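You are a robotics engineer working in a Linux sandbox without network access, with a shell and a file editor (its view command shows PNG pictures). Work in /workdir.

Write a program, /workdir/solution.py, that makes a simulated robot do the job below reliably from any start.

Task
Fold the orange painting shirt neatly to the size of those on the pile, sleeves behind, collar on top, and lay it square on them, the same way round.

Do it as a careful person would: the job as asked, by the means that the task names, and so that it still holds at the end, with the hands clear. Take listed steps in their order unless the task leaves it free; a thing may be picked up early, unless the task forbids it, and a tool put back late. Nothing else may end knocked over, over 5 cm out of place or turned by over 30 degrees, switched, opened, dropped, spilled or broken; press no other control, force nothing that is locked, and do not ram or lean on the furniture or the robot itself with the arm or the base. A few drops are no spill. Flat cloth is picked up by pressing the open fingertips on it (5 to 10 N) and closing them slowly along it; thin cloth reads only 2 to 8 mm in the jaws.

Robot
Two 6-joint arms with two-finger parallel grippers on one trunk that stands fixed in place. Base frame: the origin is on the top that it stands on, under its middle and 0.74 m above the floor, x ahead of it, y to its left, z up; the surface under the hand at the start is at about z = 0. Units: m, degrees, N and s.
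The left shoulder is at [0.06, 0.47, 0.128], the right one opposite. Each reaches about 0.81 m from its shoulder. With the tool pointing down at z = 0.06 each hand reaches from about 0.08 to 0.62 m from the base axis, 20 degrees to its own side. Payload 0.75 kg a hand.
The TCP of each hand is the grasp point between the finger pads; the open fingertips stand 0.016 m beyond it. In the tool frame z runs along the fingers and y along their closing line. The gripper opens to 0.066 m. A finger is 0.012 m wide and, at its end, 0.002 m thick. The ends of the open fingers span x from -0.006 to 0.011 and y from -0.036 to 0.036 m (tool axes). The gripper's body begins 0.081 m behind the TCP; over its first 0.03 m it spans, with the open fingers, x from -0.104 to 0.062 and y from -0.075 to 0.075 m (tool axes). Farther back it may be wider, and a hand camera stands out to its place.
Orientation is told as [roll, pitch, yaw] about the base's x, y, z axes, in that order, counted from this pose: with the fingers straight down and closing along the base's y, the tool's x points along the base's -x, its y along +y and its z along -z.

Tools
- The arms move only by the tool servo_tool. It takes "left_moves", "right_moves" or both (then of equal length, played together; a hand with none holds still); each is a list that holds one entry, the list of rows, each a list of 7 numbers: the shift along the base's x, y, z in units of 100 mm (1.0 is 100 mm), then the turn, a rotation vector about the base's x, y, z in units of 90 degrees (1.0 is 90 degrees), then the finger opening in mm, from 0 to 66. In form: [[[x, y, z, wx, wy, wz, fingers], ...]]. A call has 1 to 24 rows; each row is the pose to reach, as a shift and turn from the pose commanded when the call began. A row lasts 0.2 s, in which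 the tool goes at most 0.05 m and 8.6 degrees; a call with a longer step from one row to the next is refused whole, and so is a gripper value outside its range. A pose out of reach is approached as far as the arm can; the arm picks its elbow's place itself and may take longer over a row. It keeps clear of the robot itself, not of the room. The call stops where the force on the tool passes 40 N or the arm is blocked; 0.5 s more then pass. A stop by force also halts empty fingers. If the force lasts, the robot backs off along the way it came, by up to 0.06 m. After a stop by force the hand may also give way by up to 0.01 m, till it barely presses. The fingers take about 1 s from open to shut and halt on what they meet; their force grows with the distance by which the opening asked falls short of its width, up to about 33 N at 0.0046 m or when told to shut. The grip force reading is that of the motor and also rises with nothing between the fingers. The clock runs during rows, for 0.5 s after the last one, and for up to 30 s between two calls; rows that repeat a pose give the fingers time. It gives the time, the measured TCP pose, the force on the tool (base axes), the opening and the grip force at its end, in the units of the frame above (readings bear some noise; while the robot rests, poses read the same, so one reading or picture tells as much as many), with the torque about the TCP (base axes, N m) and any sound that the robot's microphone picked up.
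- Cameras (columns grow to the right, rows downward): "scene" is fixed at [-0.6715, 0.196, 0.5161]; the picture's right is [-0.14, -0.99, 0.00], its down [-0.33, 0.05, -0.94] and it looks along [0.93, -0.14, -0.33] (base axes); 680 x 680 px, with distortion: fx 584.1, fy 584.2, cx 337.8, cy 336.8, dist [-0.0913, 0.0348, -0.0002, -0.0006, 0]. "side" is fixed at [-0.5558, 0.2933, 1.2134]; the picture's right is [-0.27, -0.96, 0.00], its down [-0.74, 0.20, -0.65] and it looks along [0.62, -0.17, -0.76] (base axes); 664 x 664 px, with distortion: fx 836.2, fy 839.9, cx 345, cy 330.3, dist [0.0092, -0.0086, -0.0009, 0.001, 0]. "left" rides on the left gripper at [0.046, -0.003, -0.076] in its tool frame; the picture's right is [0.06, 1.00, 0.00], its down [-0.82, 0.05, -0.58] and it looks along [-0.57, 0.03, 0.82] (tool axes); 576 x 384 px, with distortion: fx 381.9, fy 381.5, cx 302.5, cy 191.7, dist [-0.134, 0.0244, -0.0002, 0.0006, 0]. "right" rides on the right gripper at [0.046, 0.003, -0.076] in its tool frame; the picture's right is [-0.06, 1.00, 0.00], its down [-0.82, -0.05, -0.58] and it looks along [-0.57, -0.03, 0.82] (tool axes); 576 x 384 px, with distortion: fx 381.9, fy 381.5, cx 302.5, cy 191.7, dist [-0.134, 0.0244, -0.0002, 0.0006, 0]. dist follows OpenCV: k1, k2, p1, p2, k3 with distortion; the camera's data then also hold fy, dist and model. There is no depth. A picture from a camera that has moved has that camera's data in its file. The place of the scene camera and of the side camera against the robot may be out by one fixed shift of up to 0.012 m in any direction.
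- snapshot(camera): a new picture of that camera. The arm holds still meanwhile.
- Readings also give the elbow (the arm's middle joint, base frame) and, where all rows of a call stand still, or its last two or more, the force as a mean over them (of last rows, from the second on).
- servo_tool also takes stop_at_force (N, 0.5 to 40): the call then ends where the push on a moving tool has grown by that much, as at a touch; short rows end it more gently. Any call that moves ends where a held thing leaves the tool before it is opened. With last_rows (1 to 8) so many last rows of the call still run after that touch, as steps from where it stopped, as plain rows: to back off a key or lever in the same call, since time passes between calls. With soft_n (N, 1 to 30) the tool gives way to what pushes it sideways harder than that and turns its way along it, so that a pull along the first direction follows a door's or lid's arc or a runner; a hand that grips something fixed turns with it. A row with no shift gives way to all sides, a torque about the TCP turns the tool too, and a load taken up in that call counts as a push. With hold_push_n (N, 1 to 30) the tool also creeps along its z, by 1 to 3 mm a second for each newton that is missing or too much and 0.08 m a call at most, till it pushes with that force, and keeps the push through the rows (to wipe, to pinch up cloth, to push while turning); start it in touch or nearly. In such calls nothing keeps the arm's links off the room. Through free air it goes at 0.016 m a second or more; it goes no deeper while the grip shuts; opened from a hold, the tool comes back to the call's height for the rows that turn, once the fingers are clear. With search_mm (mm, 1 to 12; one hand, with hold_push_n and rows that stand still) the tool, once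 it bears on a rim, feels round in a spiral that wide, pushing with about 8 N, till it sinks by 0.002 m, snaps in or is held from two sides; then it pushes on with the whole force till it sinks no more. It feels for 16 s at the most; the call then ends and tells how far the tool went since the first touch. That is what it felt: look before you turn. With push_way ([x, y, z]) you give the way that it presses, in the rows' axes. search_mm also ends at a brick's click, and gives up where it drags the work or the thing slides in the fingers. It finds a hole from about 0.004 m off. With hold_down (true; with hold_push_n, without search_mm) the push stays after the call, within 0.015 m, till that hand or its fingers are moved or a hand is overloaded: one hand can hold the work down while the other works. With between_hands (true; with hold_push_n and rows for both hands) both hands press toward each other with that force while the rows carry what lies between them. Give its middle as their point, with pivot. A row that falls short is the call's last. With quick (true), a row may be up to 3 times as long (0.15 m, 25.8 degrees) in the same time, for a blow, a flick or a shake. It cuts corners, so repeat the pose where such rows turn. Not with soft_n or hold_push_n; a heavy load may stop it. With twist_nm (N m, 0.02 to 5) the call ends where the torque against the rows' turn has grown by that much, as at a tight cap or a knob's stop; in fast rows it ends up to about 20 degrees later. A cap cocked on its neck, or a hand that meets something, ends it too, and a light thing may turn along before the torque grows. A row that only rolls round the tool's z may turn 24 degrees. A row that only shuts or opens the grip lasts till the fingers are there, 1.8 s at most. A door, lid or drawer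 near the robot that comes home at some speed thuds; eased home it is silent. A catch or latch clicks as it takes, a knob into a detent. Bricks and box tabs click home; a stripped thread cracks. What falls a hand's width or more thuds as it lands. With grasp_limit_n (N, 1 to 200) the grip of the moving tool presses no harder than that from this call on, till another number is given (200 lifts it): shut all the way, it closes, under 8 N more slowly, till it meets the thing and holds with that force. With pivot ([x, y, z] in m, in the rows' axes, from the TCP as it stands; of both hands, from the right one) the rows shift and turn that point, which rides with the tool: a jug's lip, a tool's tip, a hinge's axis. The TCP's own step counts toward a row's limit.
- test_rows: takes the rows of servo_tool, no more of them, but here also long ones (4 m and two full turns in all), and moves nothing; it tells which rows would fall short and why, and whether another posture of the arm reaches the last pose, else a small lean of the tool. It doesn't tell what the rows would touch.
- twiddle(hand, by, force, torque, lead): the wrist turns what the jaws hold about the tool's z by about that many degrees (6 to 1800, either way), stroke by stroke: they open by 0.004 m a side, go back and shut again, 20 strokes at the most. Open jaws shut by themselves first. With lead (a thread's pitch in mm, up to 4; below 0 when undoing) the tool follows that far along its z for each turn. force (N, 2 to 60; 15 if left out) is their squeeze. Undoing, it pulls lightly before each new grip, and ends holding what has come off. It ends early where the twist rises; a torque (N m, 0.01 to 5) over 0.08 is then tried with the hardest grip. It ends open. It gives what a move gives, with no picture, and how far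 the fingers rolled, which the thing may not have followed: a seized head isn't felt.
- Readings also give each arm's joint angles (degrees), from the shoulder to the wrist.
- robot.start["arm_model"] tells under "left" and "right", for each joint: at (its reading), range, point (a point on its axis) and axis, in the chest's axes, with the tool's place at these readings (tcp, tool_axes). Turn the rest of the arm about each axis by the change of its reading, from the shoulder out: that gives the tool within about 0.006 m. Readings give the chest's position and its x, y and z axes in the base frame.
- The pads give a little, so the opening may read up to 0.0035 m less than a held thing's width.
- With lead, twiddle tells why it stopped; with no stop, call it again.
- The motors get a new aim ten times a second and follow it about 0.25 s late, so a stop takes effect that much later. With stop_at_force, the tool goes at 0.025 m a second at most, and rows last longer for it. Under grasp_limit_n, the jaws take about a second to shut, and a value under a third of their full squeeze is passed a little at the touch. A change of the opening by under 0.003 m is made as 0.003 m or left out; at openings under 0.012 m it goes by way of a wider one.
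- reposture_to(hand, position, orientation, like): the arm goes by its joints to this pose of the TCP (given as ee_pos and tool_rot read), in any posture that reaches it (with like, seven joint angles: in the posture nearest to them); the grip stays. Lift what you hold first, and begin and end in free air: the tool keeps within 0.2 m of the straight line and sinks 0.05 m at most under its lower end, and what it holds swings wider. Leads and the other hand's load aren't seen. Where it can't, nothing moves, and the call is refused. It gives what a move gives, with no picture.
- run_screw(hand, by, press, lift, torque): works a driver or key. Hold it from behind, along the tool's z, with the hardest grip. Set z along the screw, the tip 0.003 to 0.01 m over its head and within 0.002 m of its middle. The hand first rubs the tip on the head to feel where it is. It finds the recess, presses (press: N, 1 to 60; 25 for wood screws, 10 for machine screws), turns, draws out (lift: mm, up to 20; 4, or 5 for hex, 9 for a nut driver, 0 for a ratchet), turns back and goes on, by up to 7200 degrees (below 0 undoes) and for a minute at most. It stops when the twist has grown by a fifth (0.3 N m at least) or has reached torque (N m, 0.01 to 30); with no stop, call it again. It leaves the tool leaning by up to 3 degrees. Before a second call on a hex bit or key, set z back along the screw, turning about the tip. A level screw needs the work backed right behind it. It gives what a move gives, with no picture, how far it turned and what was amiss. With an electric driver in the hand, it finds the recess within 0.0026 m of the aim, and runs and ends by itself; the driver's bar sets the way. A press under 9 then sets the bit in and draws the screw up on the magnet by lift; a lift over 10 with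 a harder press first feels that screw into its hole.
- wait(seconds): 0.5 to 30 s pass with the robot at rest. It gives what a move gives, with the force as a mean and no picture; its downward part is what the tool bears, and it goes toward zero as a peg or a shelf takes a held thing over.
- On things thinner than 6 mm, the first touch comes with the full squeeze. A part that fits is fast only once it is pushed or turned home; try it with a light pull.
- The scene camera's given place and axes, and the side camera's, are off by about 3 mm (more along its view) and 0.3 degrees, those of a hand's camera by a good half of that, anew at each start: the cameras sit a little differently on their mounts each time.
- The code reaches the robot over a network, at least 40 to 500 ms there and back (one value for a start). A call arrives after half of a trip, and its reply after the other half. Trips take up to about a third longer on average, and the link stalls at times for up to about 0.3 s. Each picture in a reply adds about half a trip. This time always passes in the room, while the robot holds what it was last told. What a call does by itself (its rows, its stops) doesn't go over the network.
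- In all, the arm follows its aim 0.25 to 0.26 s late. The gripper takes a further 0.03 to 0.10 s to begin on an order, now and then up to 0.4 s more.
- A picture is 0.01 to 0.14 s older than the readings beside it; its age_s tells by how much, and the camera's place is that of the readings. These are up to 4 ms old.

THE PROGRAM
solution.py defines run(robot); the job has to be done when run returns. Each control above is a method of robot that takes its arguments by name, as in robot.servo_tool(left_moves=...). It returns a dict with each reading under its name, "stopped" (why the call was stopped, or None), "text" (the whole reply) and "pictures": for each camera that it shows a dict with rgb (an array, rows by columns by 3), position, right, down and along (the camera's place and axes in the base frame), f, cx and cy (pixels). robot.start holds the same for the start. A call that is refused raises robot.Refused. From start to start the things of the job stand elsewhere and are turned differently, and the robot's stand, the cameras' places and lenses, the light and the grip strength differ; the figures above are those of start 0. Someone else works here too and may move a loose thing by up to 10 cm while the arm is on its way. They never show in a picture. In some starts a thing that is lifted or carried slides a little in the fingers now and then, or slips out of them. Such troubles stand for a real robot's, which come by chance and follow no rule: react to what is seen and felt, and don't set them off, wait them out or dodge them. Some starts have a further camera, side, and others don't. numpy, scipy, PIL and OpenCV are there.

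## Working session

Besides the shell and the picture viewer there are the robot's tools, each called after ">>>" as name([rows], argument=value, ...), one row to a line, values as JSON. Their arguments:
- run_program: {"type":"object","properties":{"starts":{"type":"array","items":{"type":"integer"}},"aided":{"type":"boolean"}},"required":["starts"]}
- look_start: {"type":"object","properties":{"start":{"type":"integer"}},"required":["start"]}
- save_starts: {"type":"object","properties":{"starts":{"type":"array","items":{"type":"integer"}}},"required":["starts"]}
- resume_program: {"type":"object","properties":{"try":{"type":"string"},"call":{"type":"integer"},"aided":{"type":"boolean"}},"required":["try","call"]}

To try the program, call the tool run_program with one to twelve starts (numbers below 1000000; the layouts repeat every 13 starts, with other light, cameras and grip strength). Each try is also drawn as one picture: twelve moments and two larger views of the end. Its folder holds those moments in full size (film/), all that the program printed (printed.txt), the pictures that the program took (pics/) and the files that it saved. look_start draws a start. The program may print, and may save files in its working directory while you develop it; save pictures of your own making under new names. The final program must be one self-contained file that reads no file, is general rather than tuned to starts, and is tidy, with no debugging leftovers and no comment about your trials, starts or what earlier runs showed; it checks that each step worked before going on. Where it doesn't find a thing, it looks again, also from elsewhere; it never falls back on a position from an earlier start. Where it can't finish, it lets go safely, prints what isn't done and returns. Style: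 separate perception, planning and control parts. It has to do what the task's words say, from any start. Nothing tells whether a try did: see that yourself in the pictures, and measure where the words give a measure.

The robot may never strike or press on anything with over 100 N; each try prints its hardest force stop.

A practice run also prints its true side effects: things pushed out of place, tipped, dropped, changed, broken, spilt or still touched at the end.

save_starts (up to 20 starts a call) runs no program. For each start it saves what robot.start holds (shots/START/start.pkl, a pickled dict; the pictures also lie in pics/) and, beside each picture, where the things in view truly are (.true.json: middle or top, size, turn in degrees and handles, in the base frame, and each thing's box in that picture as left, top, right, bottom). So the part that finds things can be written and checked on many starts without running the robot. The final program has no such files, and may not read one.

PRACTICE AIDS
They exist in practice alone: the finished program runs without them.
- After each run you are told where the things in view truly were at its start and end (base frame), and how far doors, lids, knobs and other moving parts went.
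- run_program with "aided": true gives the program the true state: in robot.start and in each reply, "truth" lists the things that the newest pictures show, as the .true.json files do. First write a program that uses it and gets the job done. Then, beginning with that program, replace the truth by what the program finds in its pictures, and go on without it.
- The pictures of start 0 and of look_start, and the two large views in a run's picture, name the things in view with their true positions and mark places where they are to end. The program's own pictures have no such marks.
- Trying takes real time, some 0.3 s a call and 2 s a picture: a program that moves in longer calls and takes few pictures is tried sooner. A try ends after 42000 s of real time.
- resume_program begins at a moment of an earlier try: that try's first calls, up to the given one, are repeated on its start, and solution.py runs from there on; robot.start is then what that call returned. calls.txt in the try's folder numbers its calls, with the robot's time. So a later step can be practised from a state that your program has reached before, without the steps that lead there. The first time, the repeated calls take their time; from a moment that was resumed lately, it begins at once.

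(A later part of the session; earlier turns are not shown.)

View /workdir/v/all_scene.png

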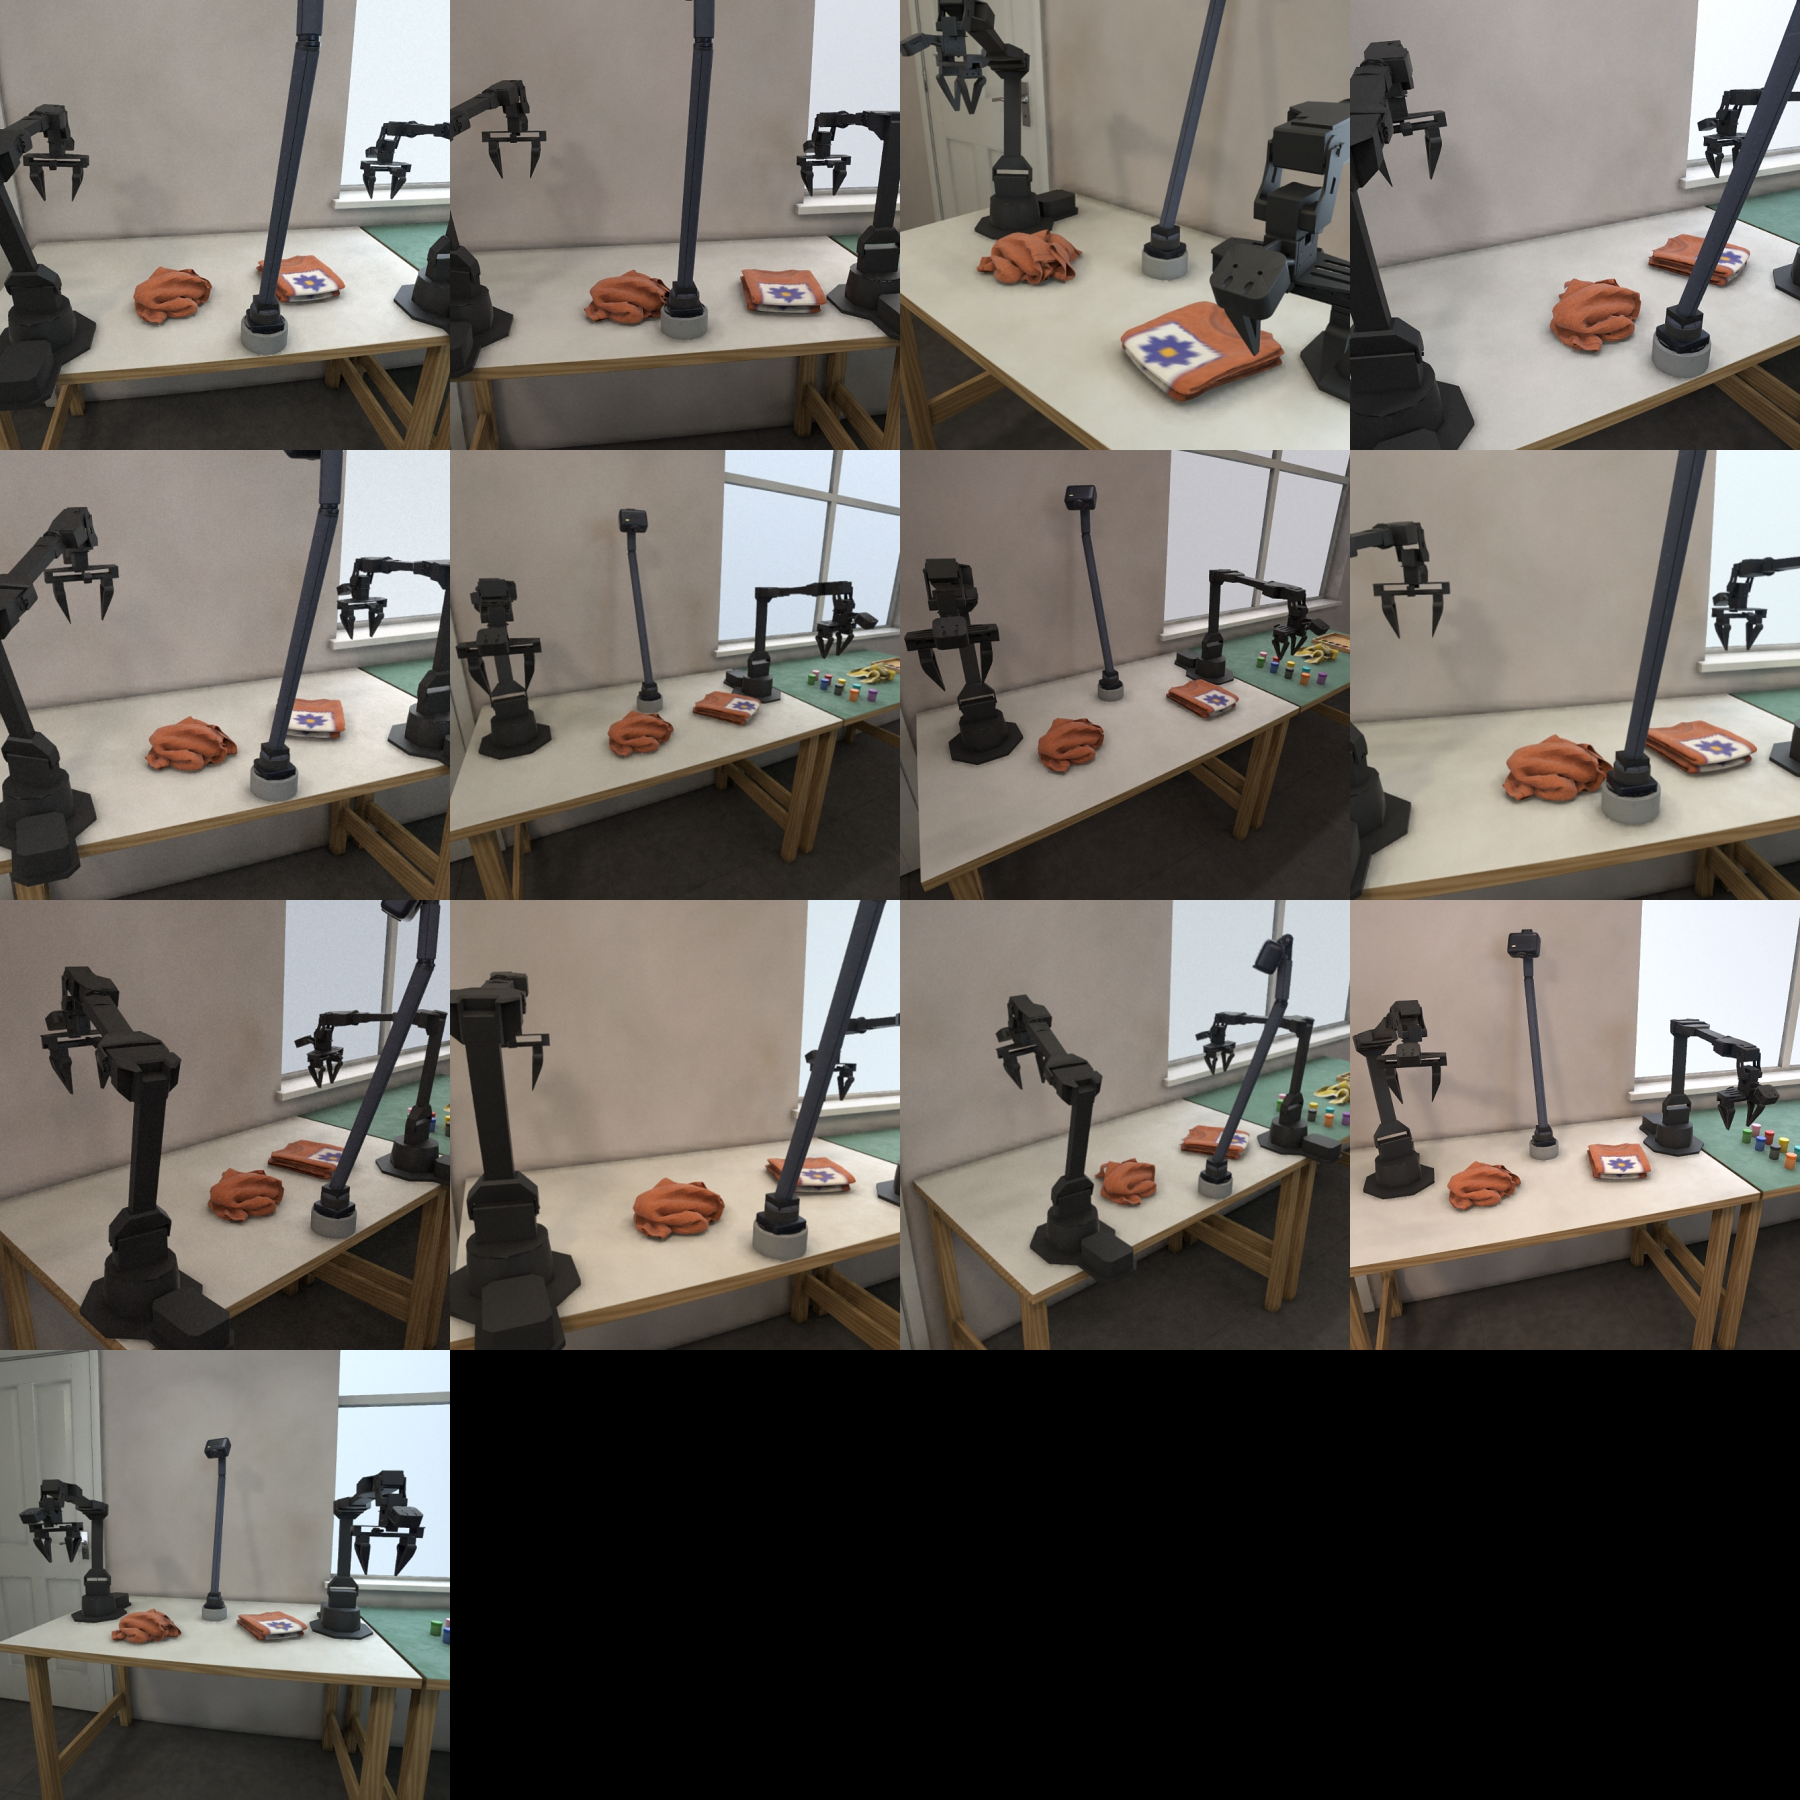

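View /workdir/v/all_side.png

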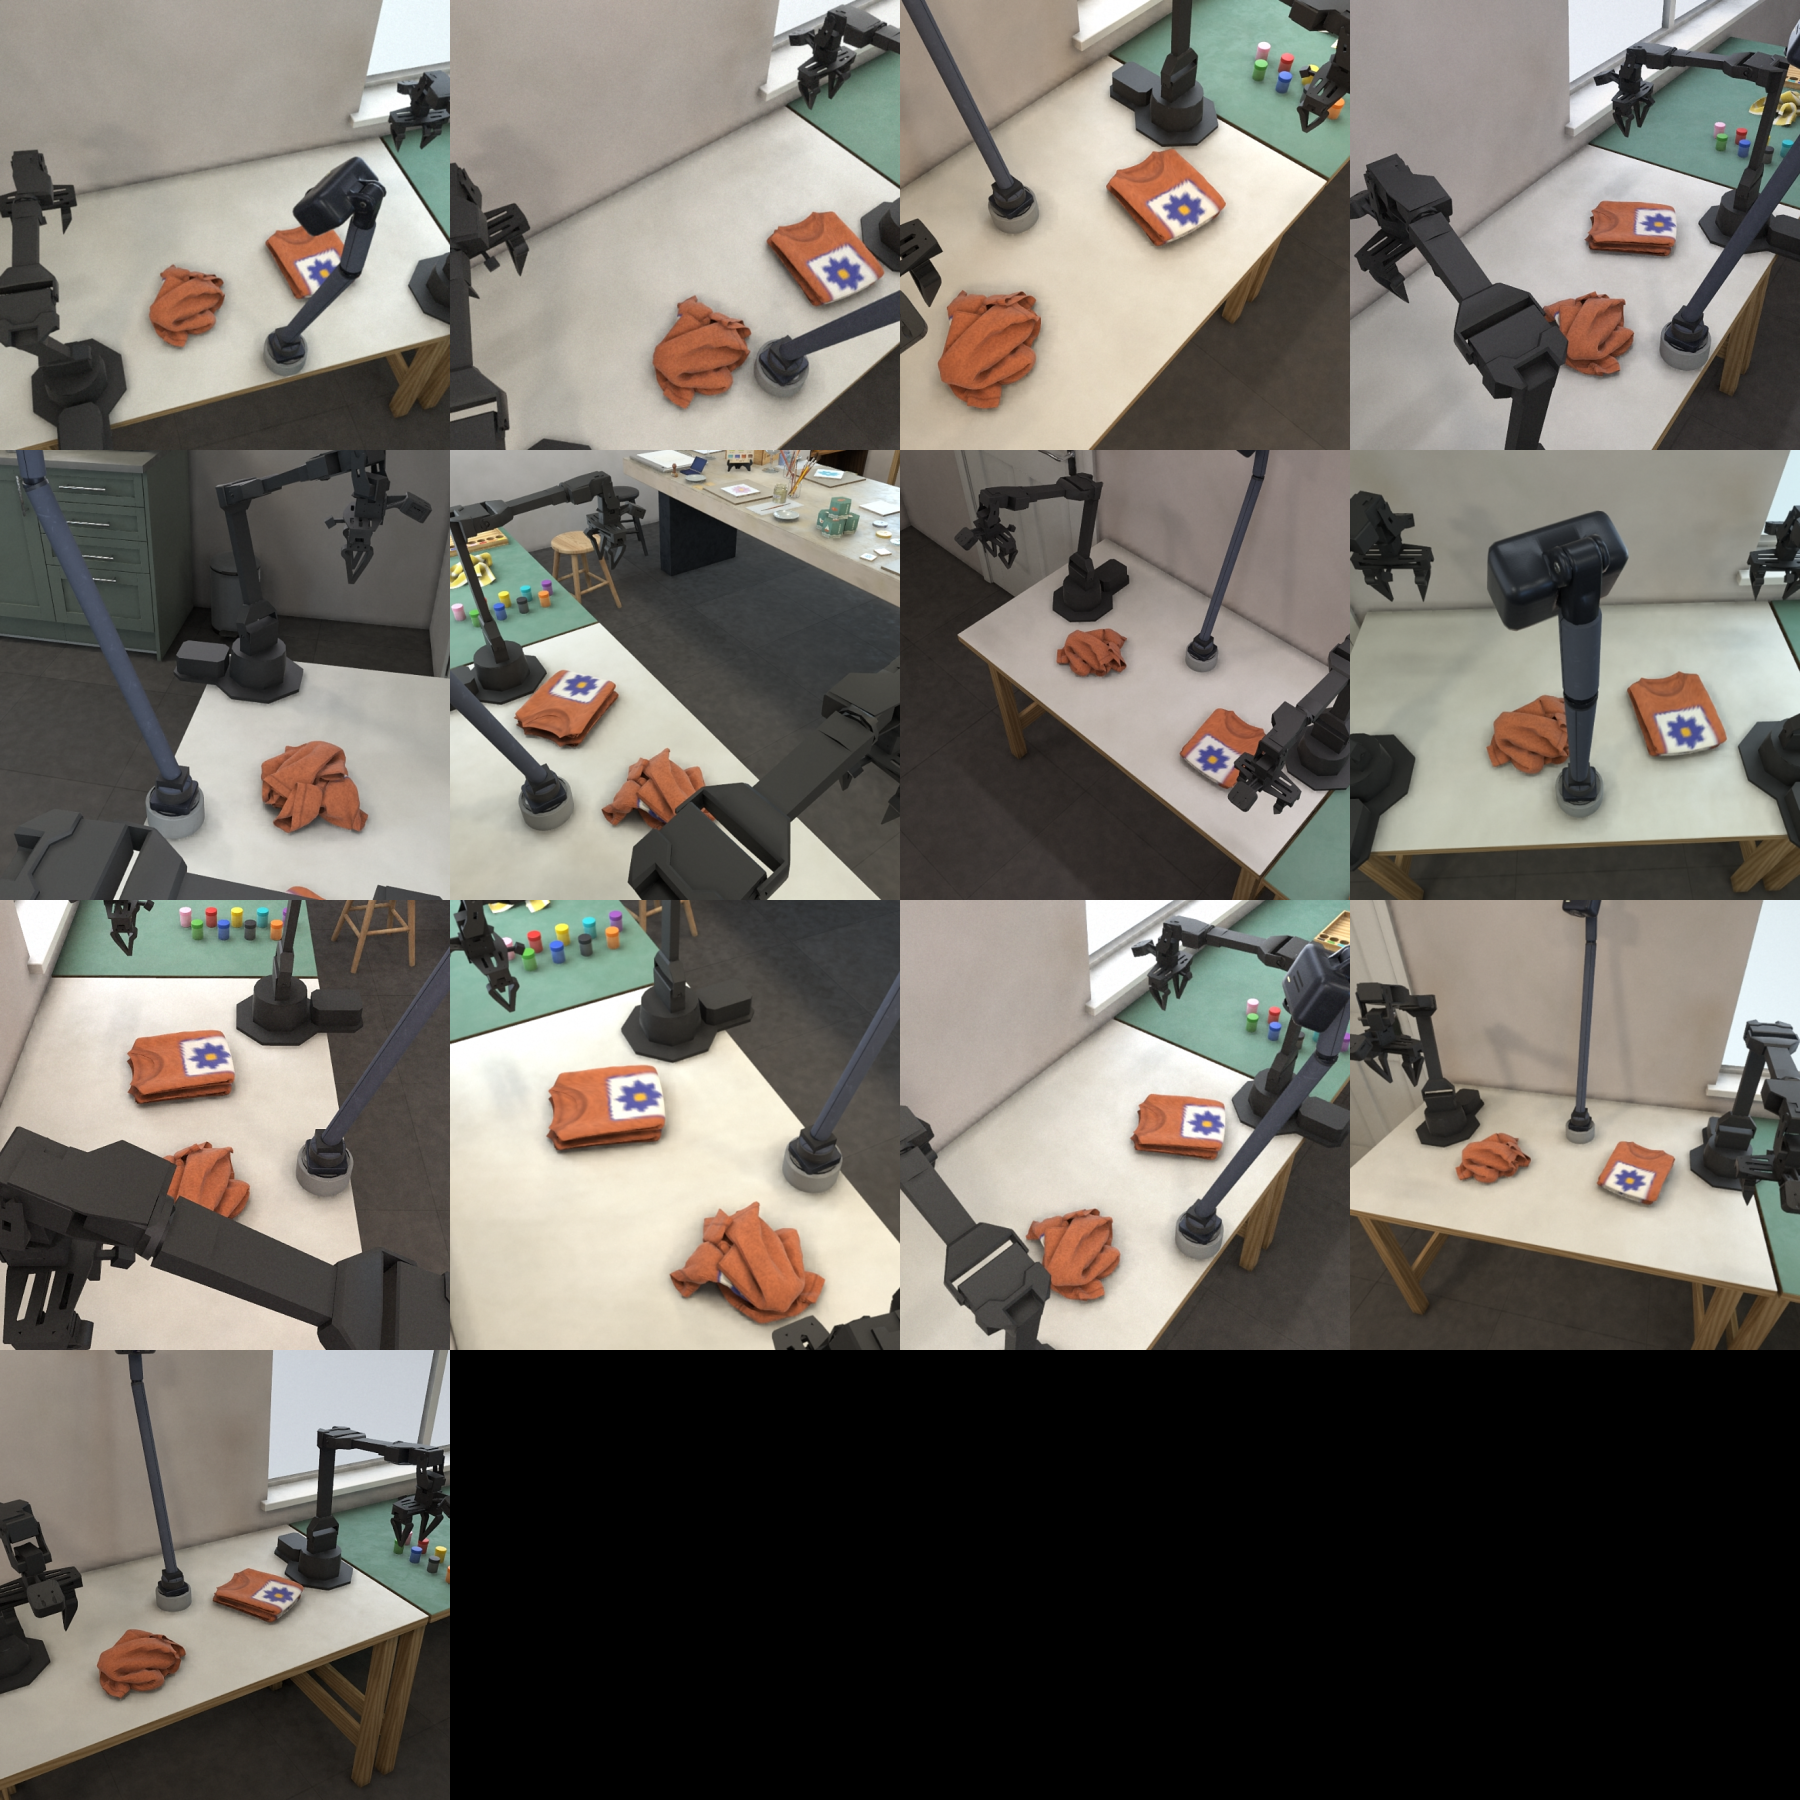

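```bash
cd /workdir && cat > dev/geo.py <<'EOF'
import numpy as np, cv2
def project(p, X):
    X=np.asarray(X,float); d=X-np.asarray(p['position'])
    z=d@np.asarray(p['along']); zz=np.where(z>1e-3,z,1e-3)
    x=d@np.asarray(p['right'])/zz; y=d@np.asarray(p['down'])/zz
    k1,k2,p1,p2,k3=p.get('dist',[0]*5); r2=x*x+y*y
    g=1+k1*r2+k2*r2*r2+k3*r2**3
    u=p['f']*(x*g+2*p1*x*y+p2*(r2+2*x*x))+p['cx']; v=p.get('fy',p['f'])*(y*g+p1*(r2+2*y*y)+2*p2*x*y)+p['cy']
    bad=(z<1e-3)|(r2>2.0)
    return np.stack([np.where(bad,-1e4,u),np.where(bad,-1e4,v)],-1)
def top(p,z=0,res=0.002,xr=(-0.25,0.75),yr=(-0.7,0.7)):
    xs=np.arange(xr[1],xr[0],-res); ys=np.arange(yr[1],yr[0],-res)
    X,Y=np.meshgrid(xs,ys,indexing='ij')
    uv=project(p,np.stack([X,Y,X*0+z],-1)).astype(np.float32)
    return cv2.remap(p['rgb'],uv[...,0],uv[...,1],cv2.INTER_LINEAR)
def grid(im,res=0.002,xr=(-0.25,0.75),yr=(-0.7,0.7)):
    im=im.copy()
    for x in np.arange(-0.2,0.8,0.1):
        for y in np.arange(-0.7,0.71,0.1):
            c=(int(round((yr[1]-y)/res)),int(round((xr[1]-x)/res)))
            cv2.drawMarker(im,c,(0,255,255) if abs(x)<.01 or abs(y)<.01 else (0,120,255),cv2.MARKER_CROSS,5)
    return im
EOF
python3 -c "
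import sys;sys.path.insert(0,'dev')
from geo import *
import pickle
l=[]
for i in range(13):
    s=pickle.load(open(f'shots/{i}/start.pkl','rb'))
    a=top(s['pictures']['side'],res=.003);b=top(s['pictures']['scene'],res=.003)
    m=(a.max(2)<80)&(b.max(2)>a.max(2))
    a[m]=b[m]
    a=grid(a,res=.003);cv2.putText(a,str(i),(5,25),0,1,(255,255,0),2)
    l.append(a)
l=l+[l[0]*0]*3
cv2.imwrite('v/a.png',np.vstack([np.hstack(l[i*4:i*4+4]) for i in range(4)])[:,:,::-1])
"; which gcc g++ cc clang; python3 --version; python3 -c "help('modules')" 2>/dev/null | head -80; lscpu | head -20
```

```text
Python 3.13.15

Please wait a moment while I gather a list of all available modules...

OpenGL              _stat               fcntl               readline
PIL                 _statistics         filecmp             reprlib
__future__          _string             fileinput           resource
__hello__           _strptime           fnmatch             rlcompleter
__phello__          _struct             fractions           robot_link
_abc                _suggestions        fsspec              runpy
_aix_support        _symtable           ftplib              sched
_android_support    _sysconfig          functools           scipy
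_apple_support      _sysconfigdata__linux_x86_64-linux-gnu gc                  secrets
_ast                _testbuffer         genericpath         select
_asyncio            _testcapi           getopt              selectors
_bisect             _testclinic         getpass             shelve
_blake2             _testclinic_limited gettext             shlex
_bz2                _testexternalinspection glfw                shutil
_codecs             _testimportmultiple glob                signal
_codecs_cn          _testinternalcapi   graphlib            site
_codecs_hk          _testlimitedcapi    grp                 smtplib
_codecs_iso2022     _testmultiphase     gzip                socket
_codecs_jp          _testsinglephase    hashlib             socketserver
_codecs_kr          _thread             heapq               sqlite3
_codecs_tw          _threading_local    hmac                sre_compile
_collections        _tokenize           html                sre_constants
_collections_abc    _tracemalloc        http                sre_parse
_colorize           _typing             idlelib             ssl
_compat_pickle      _uuid               imaplib             stat
_compression        _warnings           importlib           statistics
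_contextvars        _weakref            importlib_resources string
_csv                _weakrefset         inspect             stringprep
_ctypes             _xxtestfuzz         io                  struct
_ctypes_test        _zoneinfo           ipaddress           subprocess
_curses             abc                 itertools           symtable
_curses_panel       absl                json                sys
_datetime           antigravity         keyword             sysconfig
_dbm                argparse            linecache           syslog
_decimal            array               locale              tabnanny
_elementtree        ast                 logging             tarfile
_functools          asyncio             lzma                tempfile
_gdbm               atexit              mailbox             termios
_hashlib            base64              marshal             test
_heapq              bdb                 math                textwrap
_imp                binascii            mimetypes           this
_interpchannels     bisect              mmap                threading
_interpqueues       builtins            modulefinder        time
_interpreters       bz2                 mujoco              timeit
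_io                 cProfile            multiprocessing     tkinter
_ios_support        calendar            netrc               token
_json               cmath               ntpath              tokenize
_locale             cmd                 nturl2path          tomllib
_lsprof             code                numbers             trace
_lzma               codecs              numpy               traceback
_markupbase         codeop              opcode              tracemalloc
_md5                collections         operator            tty
_multibytecodec     colorsys            optparse            turtle
_multiprocessing    compileall          os                  turtledemo
_opcode             concurrent          pathlib             types
_opcode_metadata    configparser        pdb                 typing
_operator           contextlib          pickle              typing_extensions
_osx_support        contextvars         pickletools         unicodedata
_pickle             copy                pkgutil             unittest
_posixshmem         copyreg             platform            urllib
_posixsubprocess    csv                 plistlib            uuid
_py_abc             ctypes              poplib              venv
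_pydatetime         curses              posix               warnings
_pydecimal          cv2                 posixpath           wave
_pyio               dataclasses         pprint              weakref
_pylong             datetime            profile             webbrowser
_pyrepl             dbm                 pstats              wsgiref
_queue              decimal             pty                 xml
_random             difflib             pwd                 xmlrpc
_sha1               dis                 py_compile          xxlimited
_sha2               doctest             pyclbr              xxlimited_35
_sha3               email               pydoc               xxsubtype
_signal             encodings           pydoc_data          zipapp
_sitebuiltins       ensurepip           pyexpat             zipfile
_socket             enum                queue               zipimport
_sqlite3            errno               quopri              zipp
_sre                etils               random              zlibwhich: no gcc in (/usr/local/sbin:/usr/local/bin:/usr/sbin:/usr/bin:/sbin:/bin)
which: no g++ in (/usr/local/sbin:/usr/local/bin:/usr/sbin:/usr/bin:/sbin:/bin)
which: no cc in (/usr/local/sbin:/usr/local/bin:/usr/sbin:/usr/bin:/sbin:/bin)
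which: no clang in (/usr/local/sbin:/usr/local/bin:/usr/sbin:/usr/bin:/sbin:/bin)
bash: lscpu: command not found
```

View /workdir/v/a.png

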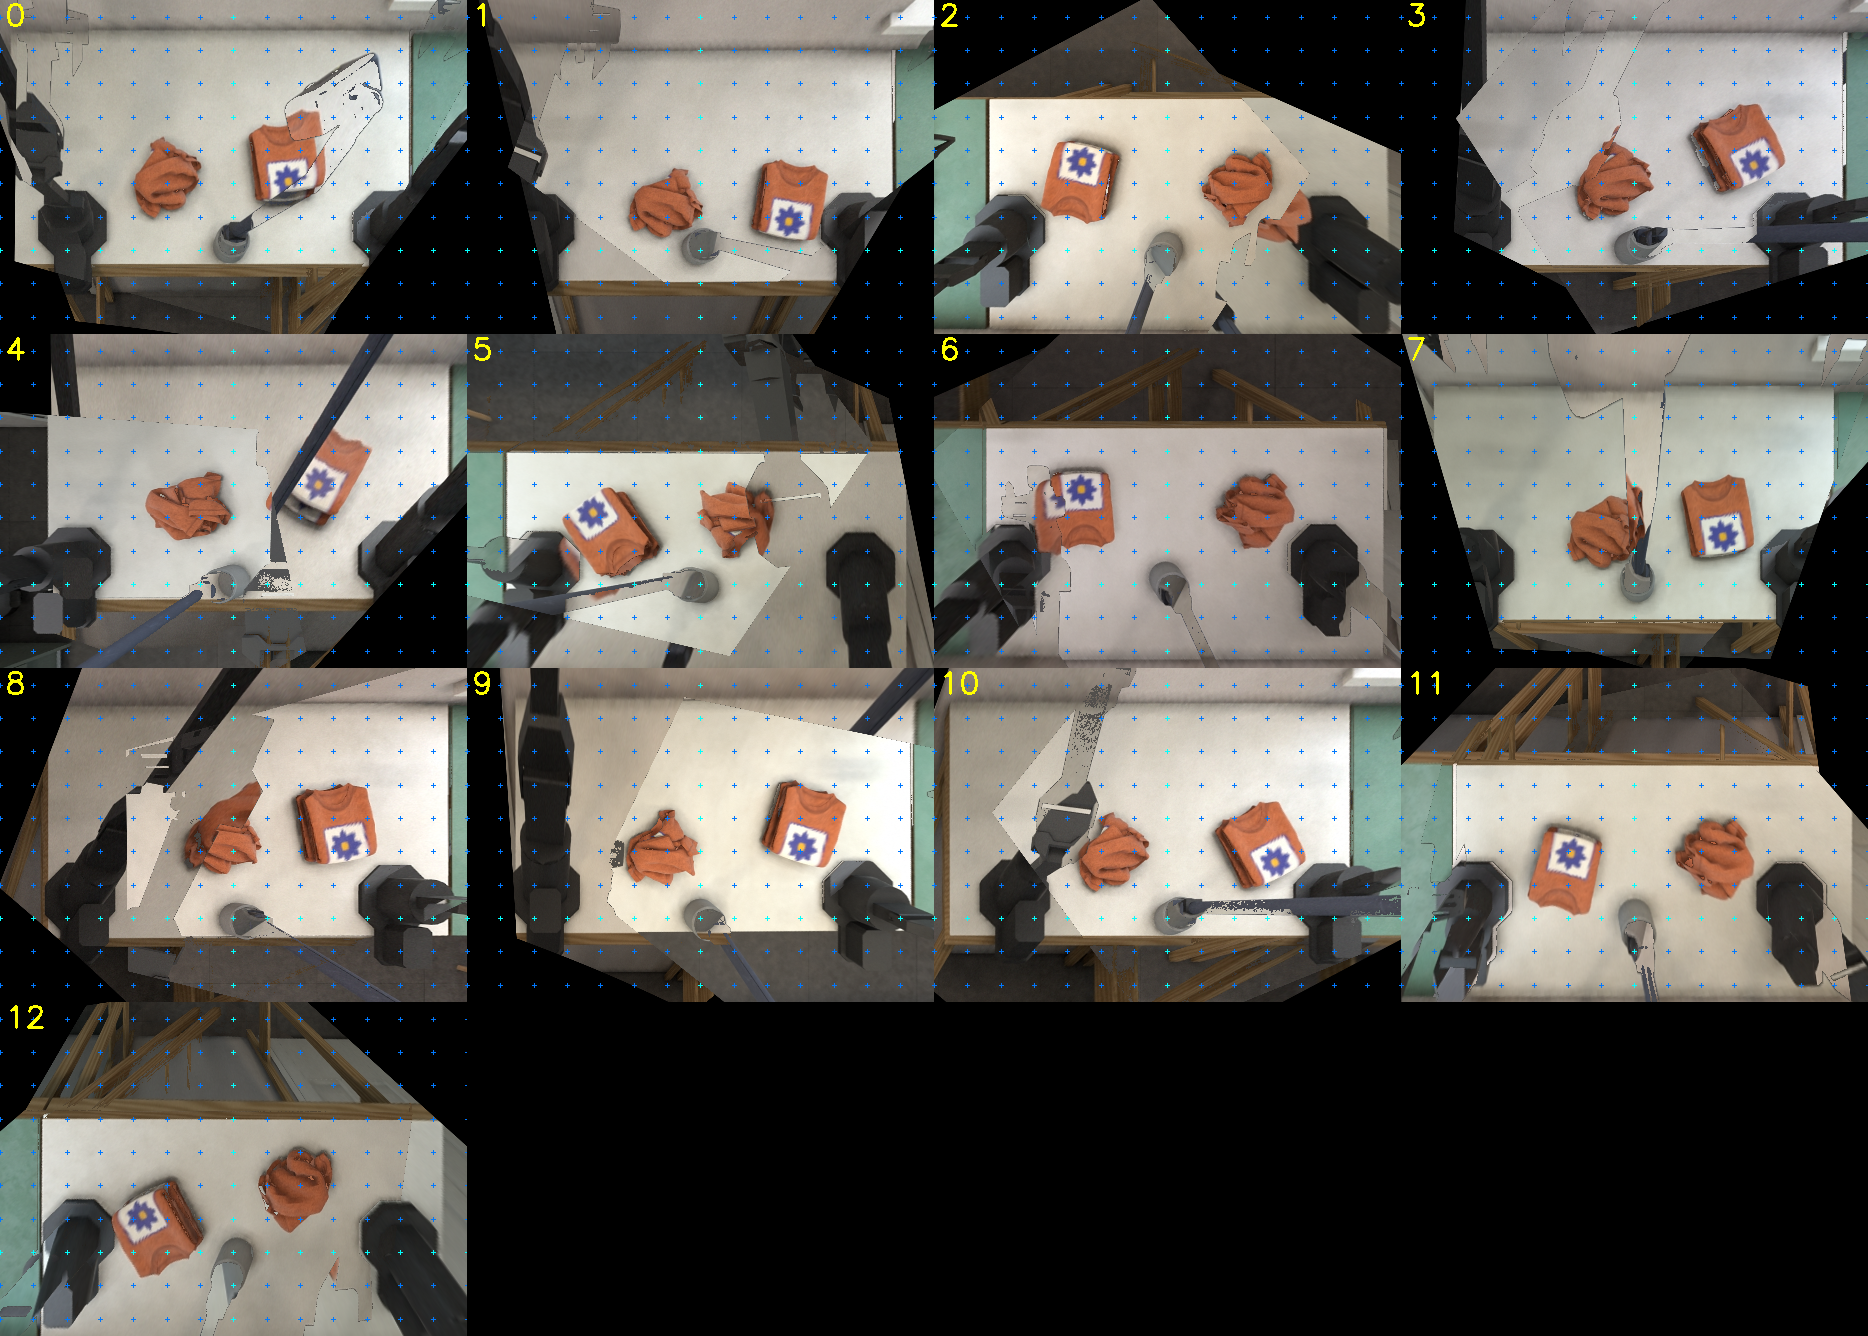

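```bash
cd /workdir && cat > dev/base0.py <<'EOF'
import time, pickle
import numpy as np, cv2
from scipy.spatial.transform import Rotation as Rot
np.set_printoptions(precision=4, suppress=True, linewidth=200)
R0=np.diag([-1.,1,-1])
HANDS=('left','right')
def rot(rpy): return Rot.from_euler('xyz',rpy,degrees=True).as_matrix()@R0
def down(yaw,lean=0,lean_dir=0):
    a=np.radians(lean_dir)
    return Rot.from_rotvec(np.radians(lean)*np.array([np.sin(a),-np.cos(a),0])).as_matrix()@rot([0,0,yaw])
class Bot:
    def __init__(s,robot):
        s.r=robot; s.last=robot.start; s.log=[]; s.n=0
        s.p={h:s.pos(h) for h in HANDS}; s.R={h:s.ori(h) for h in HANDS}
        s.g={h:(66. if s.last[h+'_grip_width']>0.02 else 0.) for h in HANDS}
    def pos(s,h): return np.array(s.last[h+'_ee_pos'])
    def ori(s,h): return rot(s.last[h+'_tool_rot'])
    def show(s,tag,hs,t):
        o=s.last
        for h in hs: print(tag,h[0],'t=%.1f real=%.1f'%(o['clock'],time.time()-t),'cmd',s.p[h],'err',np.round((s.pos(h)-s.p[h])*1e3,1),'rerr',np.round(Rot.from_matrix(s.ori(h)@s.R[h].T).as_rotvec(degrees=True),1),'F',o[h+'_wrist_force'],'w',o[h+'_grip_width'],o[h+'_finger_force'],o['stopped'] or '',list(o.get('pictures',{})),flush=True)
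    def rows(s,rows,tag='',**kw):
        n=len(next(iter(rows.values())))
        for a in range(0,n,24):
            arg={}
            for h,l in rows.items():
                arg[h+'_moves']=[[[float(v) for v in (*((p-s.p[h])*10),*(Rot.from_matrix(R@s.R[h].T).as_rotvec(degrees=True)/90),g)] for p,R,g in l[a:a+24]]]
            t=time.time()
            s.last=s.r.servo_tool(**arg,**kw)
            for h,l in rows.items():
                s.p[h],s.R[h],s.g[h]=l[a:a+24][-1]
                if s.last['stopped']: s.p[h]=s.pos(h)
            s.show(tag,rows,t)
            if s.last['stopped']: break
        return s.last
    def move(s,tag='',step=0.045,astep=7.,hold=0,opts={},**tg):
        n=1;T={}
        for h,(p,R,g) in tg.items():
            p=s.p[h] if p is None else np.array(p,float); R=s.R[h] if R is None else R; g=s.g[h] if g is None else g
            w=Rot.from_matrix(R@s.R[h].T).as_rotvec(); T[h]=(p,w,g)
            n=max(n,int(np.ceil(np.linalg.norm(p-s.p[h])/step)),int(np.ceil(np.degrees(np.linalg.norm(w))/astep)))
        return s.rows({h:[(s.p[h]+(p-s.p[h])*u,Rot.from_rotvec(w*u).as_matrix()@s.R[h],g) for u in list(np.arange(1,n+1)/n)+[1]*hold] for h,(p,w,g) in T.items()},tag,**opts)
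    def snap(s,c,tag=''):
        t=time.time(); o=s.r.snapshot(camera=c); s.n+=1
        pickle.dump(o,open(f's{s.n:03d}_{c}.pkl','wb'))
        print('snap',s.n,c,tag,'real=%.1f'%(time.time()-t),flush=True)
        return o
EOF
cat > dev/e1.py <<'EOF'
def run(robot):
    import os
    print(os.getcwd())
    b=Bot(robot)
    print(robot.start.get('truth'))
    b.move('up',left=([0.2,0.33,0.40],down(-45),None),right=([0.2,-0.33,0.40],down(45),None))
    print(b.last['text']); print([k for k in b.last])
    o=b.snap('left'); print(o['text'], [k for k in o]); print(o.get('truth')); b.snap('right')
    b.move('turn',left=([0.25,0.2,0.42],down(30,20,-60),None),right=([0.25,-0.2,0.42],down(-30,20,60),None))
    b.move('turn',left=([0.25,0.15,0.45],down(110,35,-60),None),right=([0.25,-0.15,0.45],down(-110,35,60),None))
    print(b.last['text'])
    b.snap('left');b.snap('right');b.snap('scene')
    b.move('close',left=(None,None,0),right=(None,None,0))
    b.snap('left');b.snap('right')
    b.move('low',left=([0.22,0.17,0.25],None,66),right=([0.25,-0.15,0.25],None,66))
    b.snap('left');b.snap('right');b.snap('side')
EOF
cat dev/base0.py dev/e1.py > solution.py
```

```text
(no output)
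```

>>> run_program(starts=[0], aided=true)

```text
start 0: the program ran to its end; ended at 13 s after 15 calls; force stops 0; side effects: none; picture: runs/002_start0/film.png
truly, at the start (base frame, m): orange painting shirt middle [0.197, 0.194, 0.028], its own corners (two of the hem, then the upper outer ends) [[0.133, 0.184, 0.002], [0.195, 0.116, 0.002], [0.234, 0.104, 0.001], [0.123, 0.25, 0.001]], the middle of its top edge [0.297, 0.217, 0.002], 20% lying open; folded orange shirt middle [0.241, -0.158, 0.031], turned -83.0 degrees; folded orange shirt middle [0.253, -0.148, 0.01], turned -86.0 degrees
truly, at the end (base frame, m): orange painting shirt middle [0.197, 0.194, 0.028], its own corners (two of the hem, then the upper outer ends) [[0.133, 0.184, 0.002], [0.195, 0.116, 0.002], [0.234, 0.104, 0.001], [0.123, 0.25, 0.001]], the middle of its top edge [0.297, 0.217, 0.002], 20% lying open; folded orange shirt middle [0.241, -0.158, 0.031], turned -83.0 degrees; folded orange shirt middle [0.253, -0.148, 0.01], turned -86.0 degrees
0.16, 0.286, 0.038]], 'top_z': 0.073, 'own_corners': [[0.133, 0.184, 0.002], [0.195, 0.116, 0.002], [0.234, 0.104, 0.001], [0.123, 0.25, 0.001]], 'lies_open': 0.2, 'neck': [0.297, 0.217, 0.002]}, {'name': 'folded orange shirt', 'centre': [0.241, -0.158, 0.031], 'size': [0.189, 0.229, 0.021], 'yaw': -83.0, 'tilt': 0, 'foot_top_z': [0.021, 0.042]}, {'name': 'folded orange shirt', 'centre': [0.253, -0.148, 0.01], 'size': [0.189, 0.229, 0.021], 'yaw': -86.0, 'tilt': 0, 'foot_top_z': [-0.002, 0.022]}]
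snap 2 right  real=1.2
turn l t=5.5 real=6.7 cmd [0.25 0.2  0.42] err [ 1.   0.5 -2.8] rerr [1.  0.  0.1] F [-1.9, 2.3, -3.6] w 0.066 0.0  []
turn r t=5.5 real=6.7 cmd [ 0.25 -0.2   0.42] err [ 0.9  0.  -0.2] rerr [-1.2 -0.1 -0.4] F [-0.2, -0.6, -2.2] w 0.066 0.0  []
turn l t=8.5 real=6.0 cmd [0.25 0.15 0.45] err [ 1.4 -0.6 -3.3] rerr [1.7 1.1 0.2] F [0.2, 1.9, -1.2] w 0.066 0.0  []
turn r t=8.5 real=6.0 cmd [ 0.25 -0.15  0.45] err [ 1.6  0.7 -1.1] rerr [-1.9  1.1  0. ] F [-0.2, 0.8, -0.4] w 0.066 0.1  []
clock: 8.5
left_ee_pos: [0.2514, 0.1494, 0.4467]
left_tool_rot: [-6.3, 32.4, 108.4]
left_wrist_force: [0.2, 1.9, -1.2]
left_torque: [0.09, 0.06, -0.03]
left_grip_width: 0.066
left_finger_force: 0.0
left_joint angles: [58.8, -6.4, 0.0, 59.2, 0.6, 94.3, 169.2]
left_elbow: [0.0731, 0.448, 0.4331]
right_ee_pos: [0.2516, -0.1493, 0.4489]
right_tool_rot: [6.4, 32.3, -108.1]
right_wrist_force: [-0.2, 0.8, -0.4]
right_torque: [-0.1, 0.05, 0.01]
right_grip_width: 0.066
right_finger_force: 0.1
right_joint angles: [58.8, -5.9, 0.0, 58.0, 0.7, 95.0, 169.0]
right_elbow: [0.0748, -0.4459, 0.433]
left joints allow a turn about the tool's z of: [340.0, 0.0]
right joints allow a turn about the tool's z of: [0.0, -340.0]
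chest position: [-0.0, -0.0001, 0.1279]
chest axes: [[1.0, 0.0, 0.0], [0.0, 1.0, 0.0], [0.0, 0.0, 1.0]]
snap 3 left  real=0.8
snap 4 right  real=0.9
snap 5 scene  real=1.6
close l t=10.7 real=4.4 cmd [0.25 0.15 0.45] err [ 1.5 -1.3 -2.7] rerr [1.6 0.8 0.2] F [-1.6, 2.4, -4.0] w 0.0 26.2  []
close r t=10.7 real=4.4 cmd [ 0.25 -0.15  0.45] err [ 2.   1.1 -0.6] rerr [-1.7  0.9 -0. ] F [-0.4, -1.2, 0.3] w 0.0 25.6  []
snap 6 left  real=0.7
snap 7 right  real=0.9
low l t=12.6 real=4.1 cmd [0.22 0.17 0.25] err [ 1.2  0.4 -2.4] rerr [1.7 0.9 0.4] F [2.5, -1.5, 1.6] w 0.0655 0.1  []
low r t=12.6 real=4.1 cmd [ 0.25 -0.15  0.25] err [ 1.2  0.9 -0.7] rerr [-2.3  1.3 -0.2] F [1.4, 2.4, 0.6] w 0.0655 0.1  []
snap 8 left  real=0.8
snap 9 right  real=0.9
snap 10 side  real=1.9
```

```bash
cd /workdir; ls -R runs/002_start0 | head -80; head -c 2500 runs/002_start0/printed.txt; cat runs/002_start0/calls.txt | cut -c1-200; df -h . ; cat > dev/mont.py <<'EOF'
import sys,cv2,numpy as np
def mont(ims,cols=3,w=576,names=None):
    l=[]
    for i,a in enumerate(ims):
        a=cv2.resize(a,(w,int(a.shape[0]*w/a.shape[1])),interpolation=cv2.INTER_AREA if w<a.shape[1] else cv2.INTER_CUBIC)
        if names: cv2.putText(a,names[i],(3,14),0,.5,(0,0,0),3);cv2.putText(a,names[i],(3,14),0,.5,(0,255,255),1)
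        l.append(a)
    rows=[]
    for i in range(0,len(l),cols):
        r=l[i:i+cols];h=max(a.shape[0] for a in r)
        r=[np.pad(a,((0,h-a.shape[0]),(0,0),(0,0))) for a in r]+[np.zeros((h,w,3),np.uint8)]*(cols-len(r))
        rows.append(np.hstack(r))
    return np.vstack(rows)
if __name__=='__main__':
    fs=sys.argv[3:]
    cv2.imwrite('/workdir/v/a.png',mont([cv2.imread(f) for f in fs],int(sys.argv[1]),int(sys.argv[2]),[f.split('/')[-1] for f in fs]))
EOF
python3 dev/mont.py 3 576 $(ls runs/002_start0/pics/*.png | grep -v 000_)
```

```text
runs/002_start0:
calls.txt
film
film.png
pics
printed.txt
s001_left.pkl
s002_right.pkl
s003_left.pkl
s004_right.pkl
s005_scene.pkl
s006_left.pkl
s007_right.pkl
s008_left.pkl
s009_right.pkl
s010_side.pkl
solution.py

runs/002_start0/film:
00_0s.png
01_0s.png
02_5s.png
03_5s.png
04_5s.png
05_5s.png
06_9s.png
07_9s.png
08_9s.png
09_9s.png
10_13s.png
11_13s.png

runs/002_start0/pics:
000_left.json
000_left.png
000_right.json
000_right.png
000_scene.json
000_scene.png
000_side.json
000_side.png
002_left.json
002_left.png
003_right.json
003_right.png
007_left.json
007_left.png
008_right.json
008_right.png
009_scene.json
009_scene.png
011_left.json
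011_left.png
012_right.json
012_right.png
014_left.json
014_left.png
015_right.json
015_right.png
016_side.json
016_side.png
/workdir/runs/002_start0
[{'name': 'orange painting shirt', 'centre': [0.197, 0.194, 0.028], 'corners': [[0.082, 0.226, 0.013], [0.23, 0.086, 0.011], [0.324, 0.198, 0.008], [0.16, 0.286, 0.038]], 'top_z': 0.073, 'own_corners': [[0.133, 0.184, 0.002], [0.195, 0.116, 0.002], [0.234, 0.104, 0.001], [0.123, 0.25, 0.001]], 'lies_open': 0.2, 'neck': [0.297, 0.217, 0.002]}, {'name': 'folded orange shirt', 'centre': [0.241, -0.158, 0.031], 'size': [0.189, 0.229, 0.021], 'yaw': -83.0, 'tilt': 0, 'foot_top_z': [0.021, 0.042]}, {'name': 'folded orange shirt', 'centre': [0.253, -0.148, 0.01], 'size': [0.189, 0.229, 0.021], 'yaw': -86.0, 'tilt': 0, 'foot_top_z': [-0.002, 0.022]}]
up l t=2.0 real=3.7 cmd [0.2  0.33 0.4 ] err [ 1.1  1.4 -0.4] rerr [-0.1 -0.   0.4] F [-1.7, 0.8, -3.6] w 0.066 0.0  []
up r t=2.0 real=3.7 cmd [ 0.2  -0.33  0.4 ] err [ 1.6 -0.4  2.2] rerr [ 0.2 -0.1  0. ] F [-1.2, -1.3, -2.9] w 0.066 0.1  []
clock: 2.0
left_ee_pos: [0.2011, 0.3314, 0.3996]
left_tool_rot: [-0.1, -0.1, -44.6]
left_wrist_force: [-1.7, 0.8, -3.6]
left_torque: [-0.03, -0.1, 0.02]
left_grip_width: 0.066
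left_finger_force: 0.0
left_joint angles: [44.3, -20.6, 0.0, 76.2, 0.2, 124.4, -0.3]
left_elbow: [0.024, 0.5049, 0.4301]
right_ee_pos: [0.2016, -0.3304, 0.4022]
right_tool_rot: [0.1, -0.2, 45.0]
right_wrist_force: [-1.2, -1.3, -2.9]
right_torque: [0.04, -0.09, 0.0]
right_grip_width: 0.066
right_finger_force: 0.1
right_joint angles: [44.5, -20.3, 0.0, 75.3, 0.2, 124.7, -0.4]
right_elbow: [0.026, -0.504, 0.4299]
left joints allow a turn about the tool's z of: [170.0, -170.0]
right joints allow a turn about the tool's z of: [170.0, -170.0]
chest position: [-0.0, -0.0001, 0.1279]
chest axes: [[1.0, 0.0, 0.0], [0.0, 1.0, 0.0], [0.0, 0.0, 1.0]]
['stopped', 'text', 'clock', 'left_ee_pos', 'left_tool_rot', 'left_wrist_force', 'left_torque', 'left_grip_width', 'left_finger_force', 'left_joint angles', 'left_elbow', 'right_ee_pos', 'right_tool_rot', 'right_wrist_force', 'right_torque', 'right_grip_width', 'right_finger_force', 'right_joint angles', 'right_elbow', "left joints allow a turn about the tool's z of", "right joints allow a turn about the tool's z of", 'chest position', 'chest axes', 'truth', 'pictures']
snap 1 left  real=1.7
taken ['stopped', 'text', 'taken', 'truth', 'pictures']
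[{'name': 'orange painting shirt', 'centre': [0.197, 0.194, 0.028], 'corners': [[0.082, 0.226, 0.013], [0.23, 0.086, 0.011], [0.324, 0.198, 0.008], [0.16, 0.286, 0.038]], 'top_z': 0.073, 'own_corners': [[1 2.0 s servo_tool
2 2.1 s snapshot
3 2.3 s snapshot
4 5.5 s servo_tool
5 8.5 s servo_tool
6 8.6 s snapshot
7 8.8 s snapshot
8 9.0 s snapshot
9 10.7 s servo_tool
10 10.8 s snapshot
11 10.9 s snapshot
12 12.6 s servo_tool
13 12.7 s snapshot
14 12.9 s snapshot
15 13.1 s snapshot
Filesystem      Size  Used Avail Use% Mounted on
/dev/vda        252G  1.5G   80G   2% /
```

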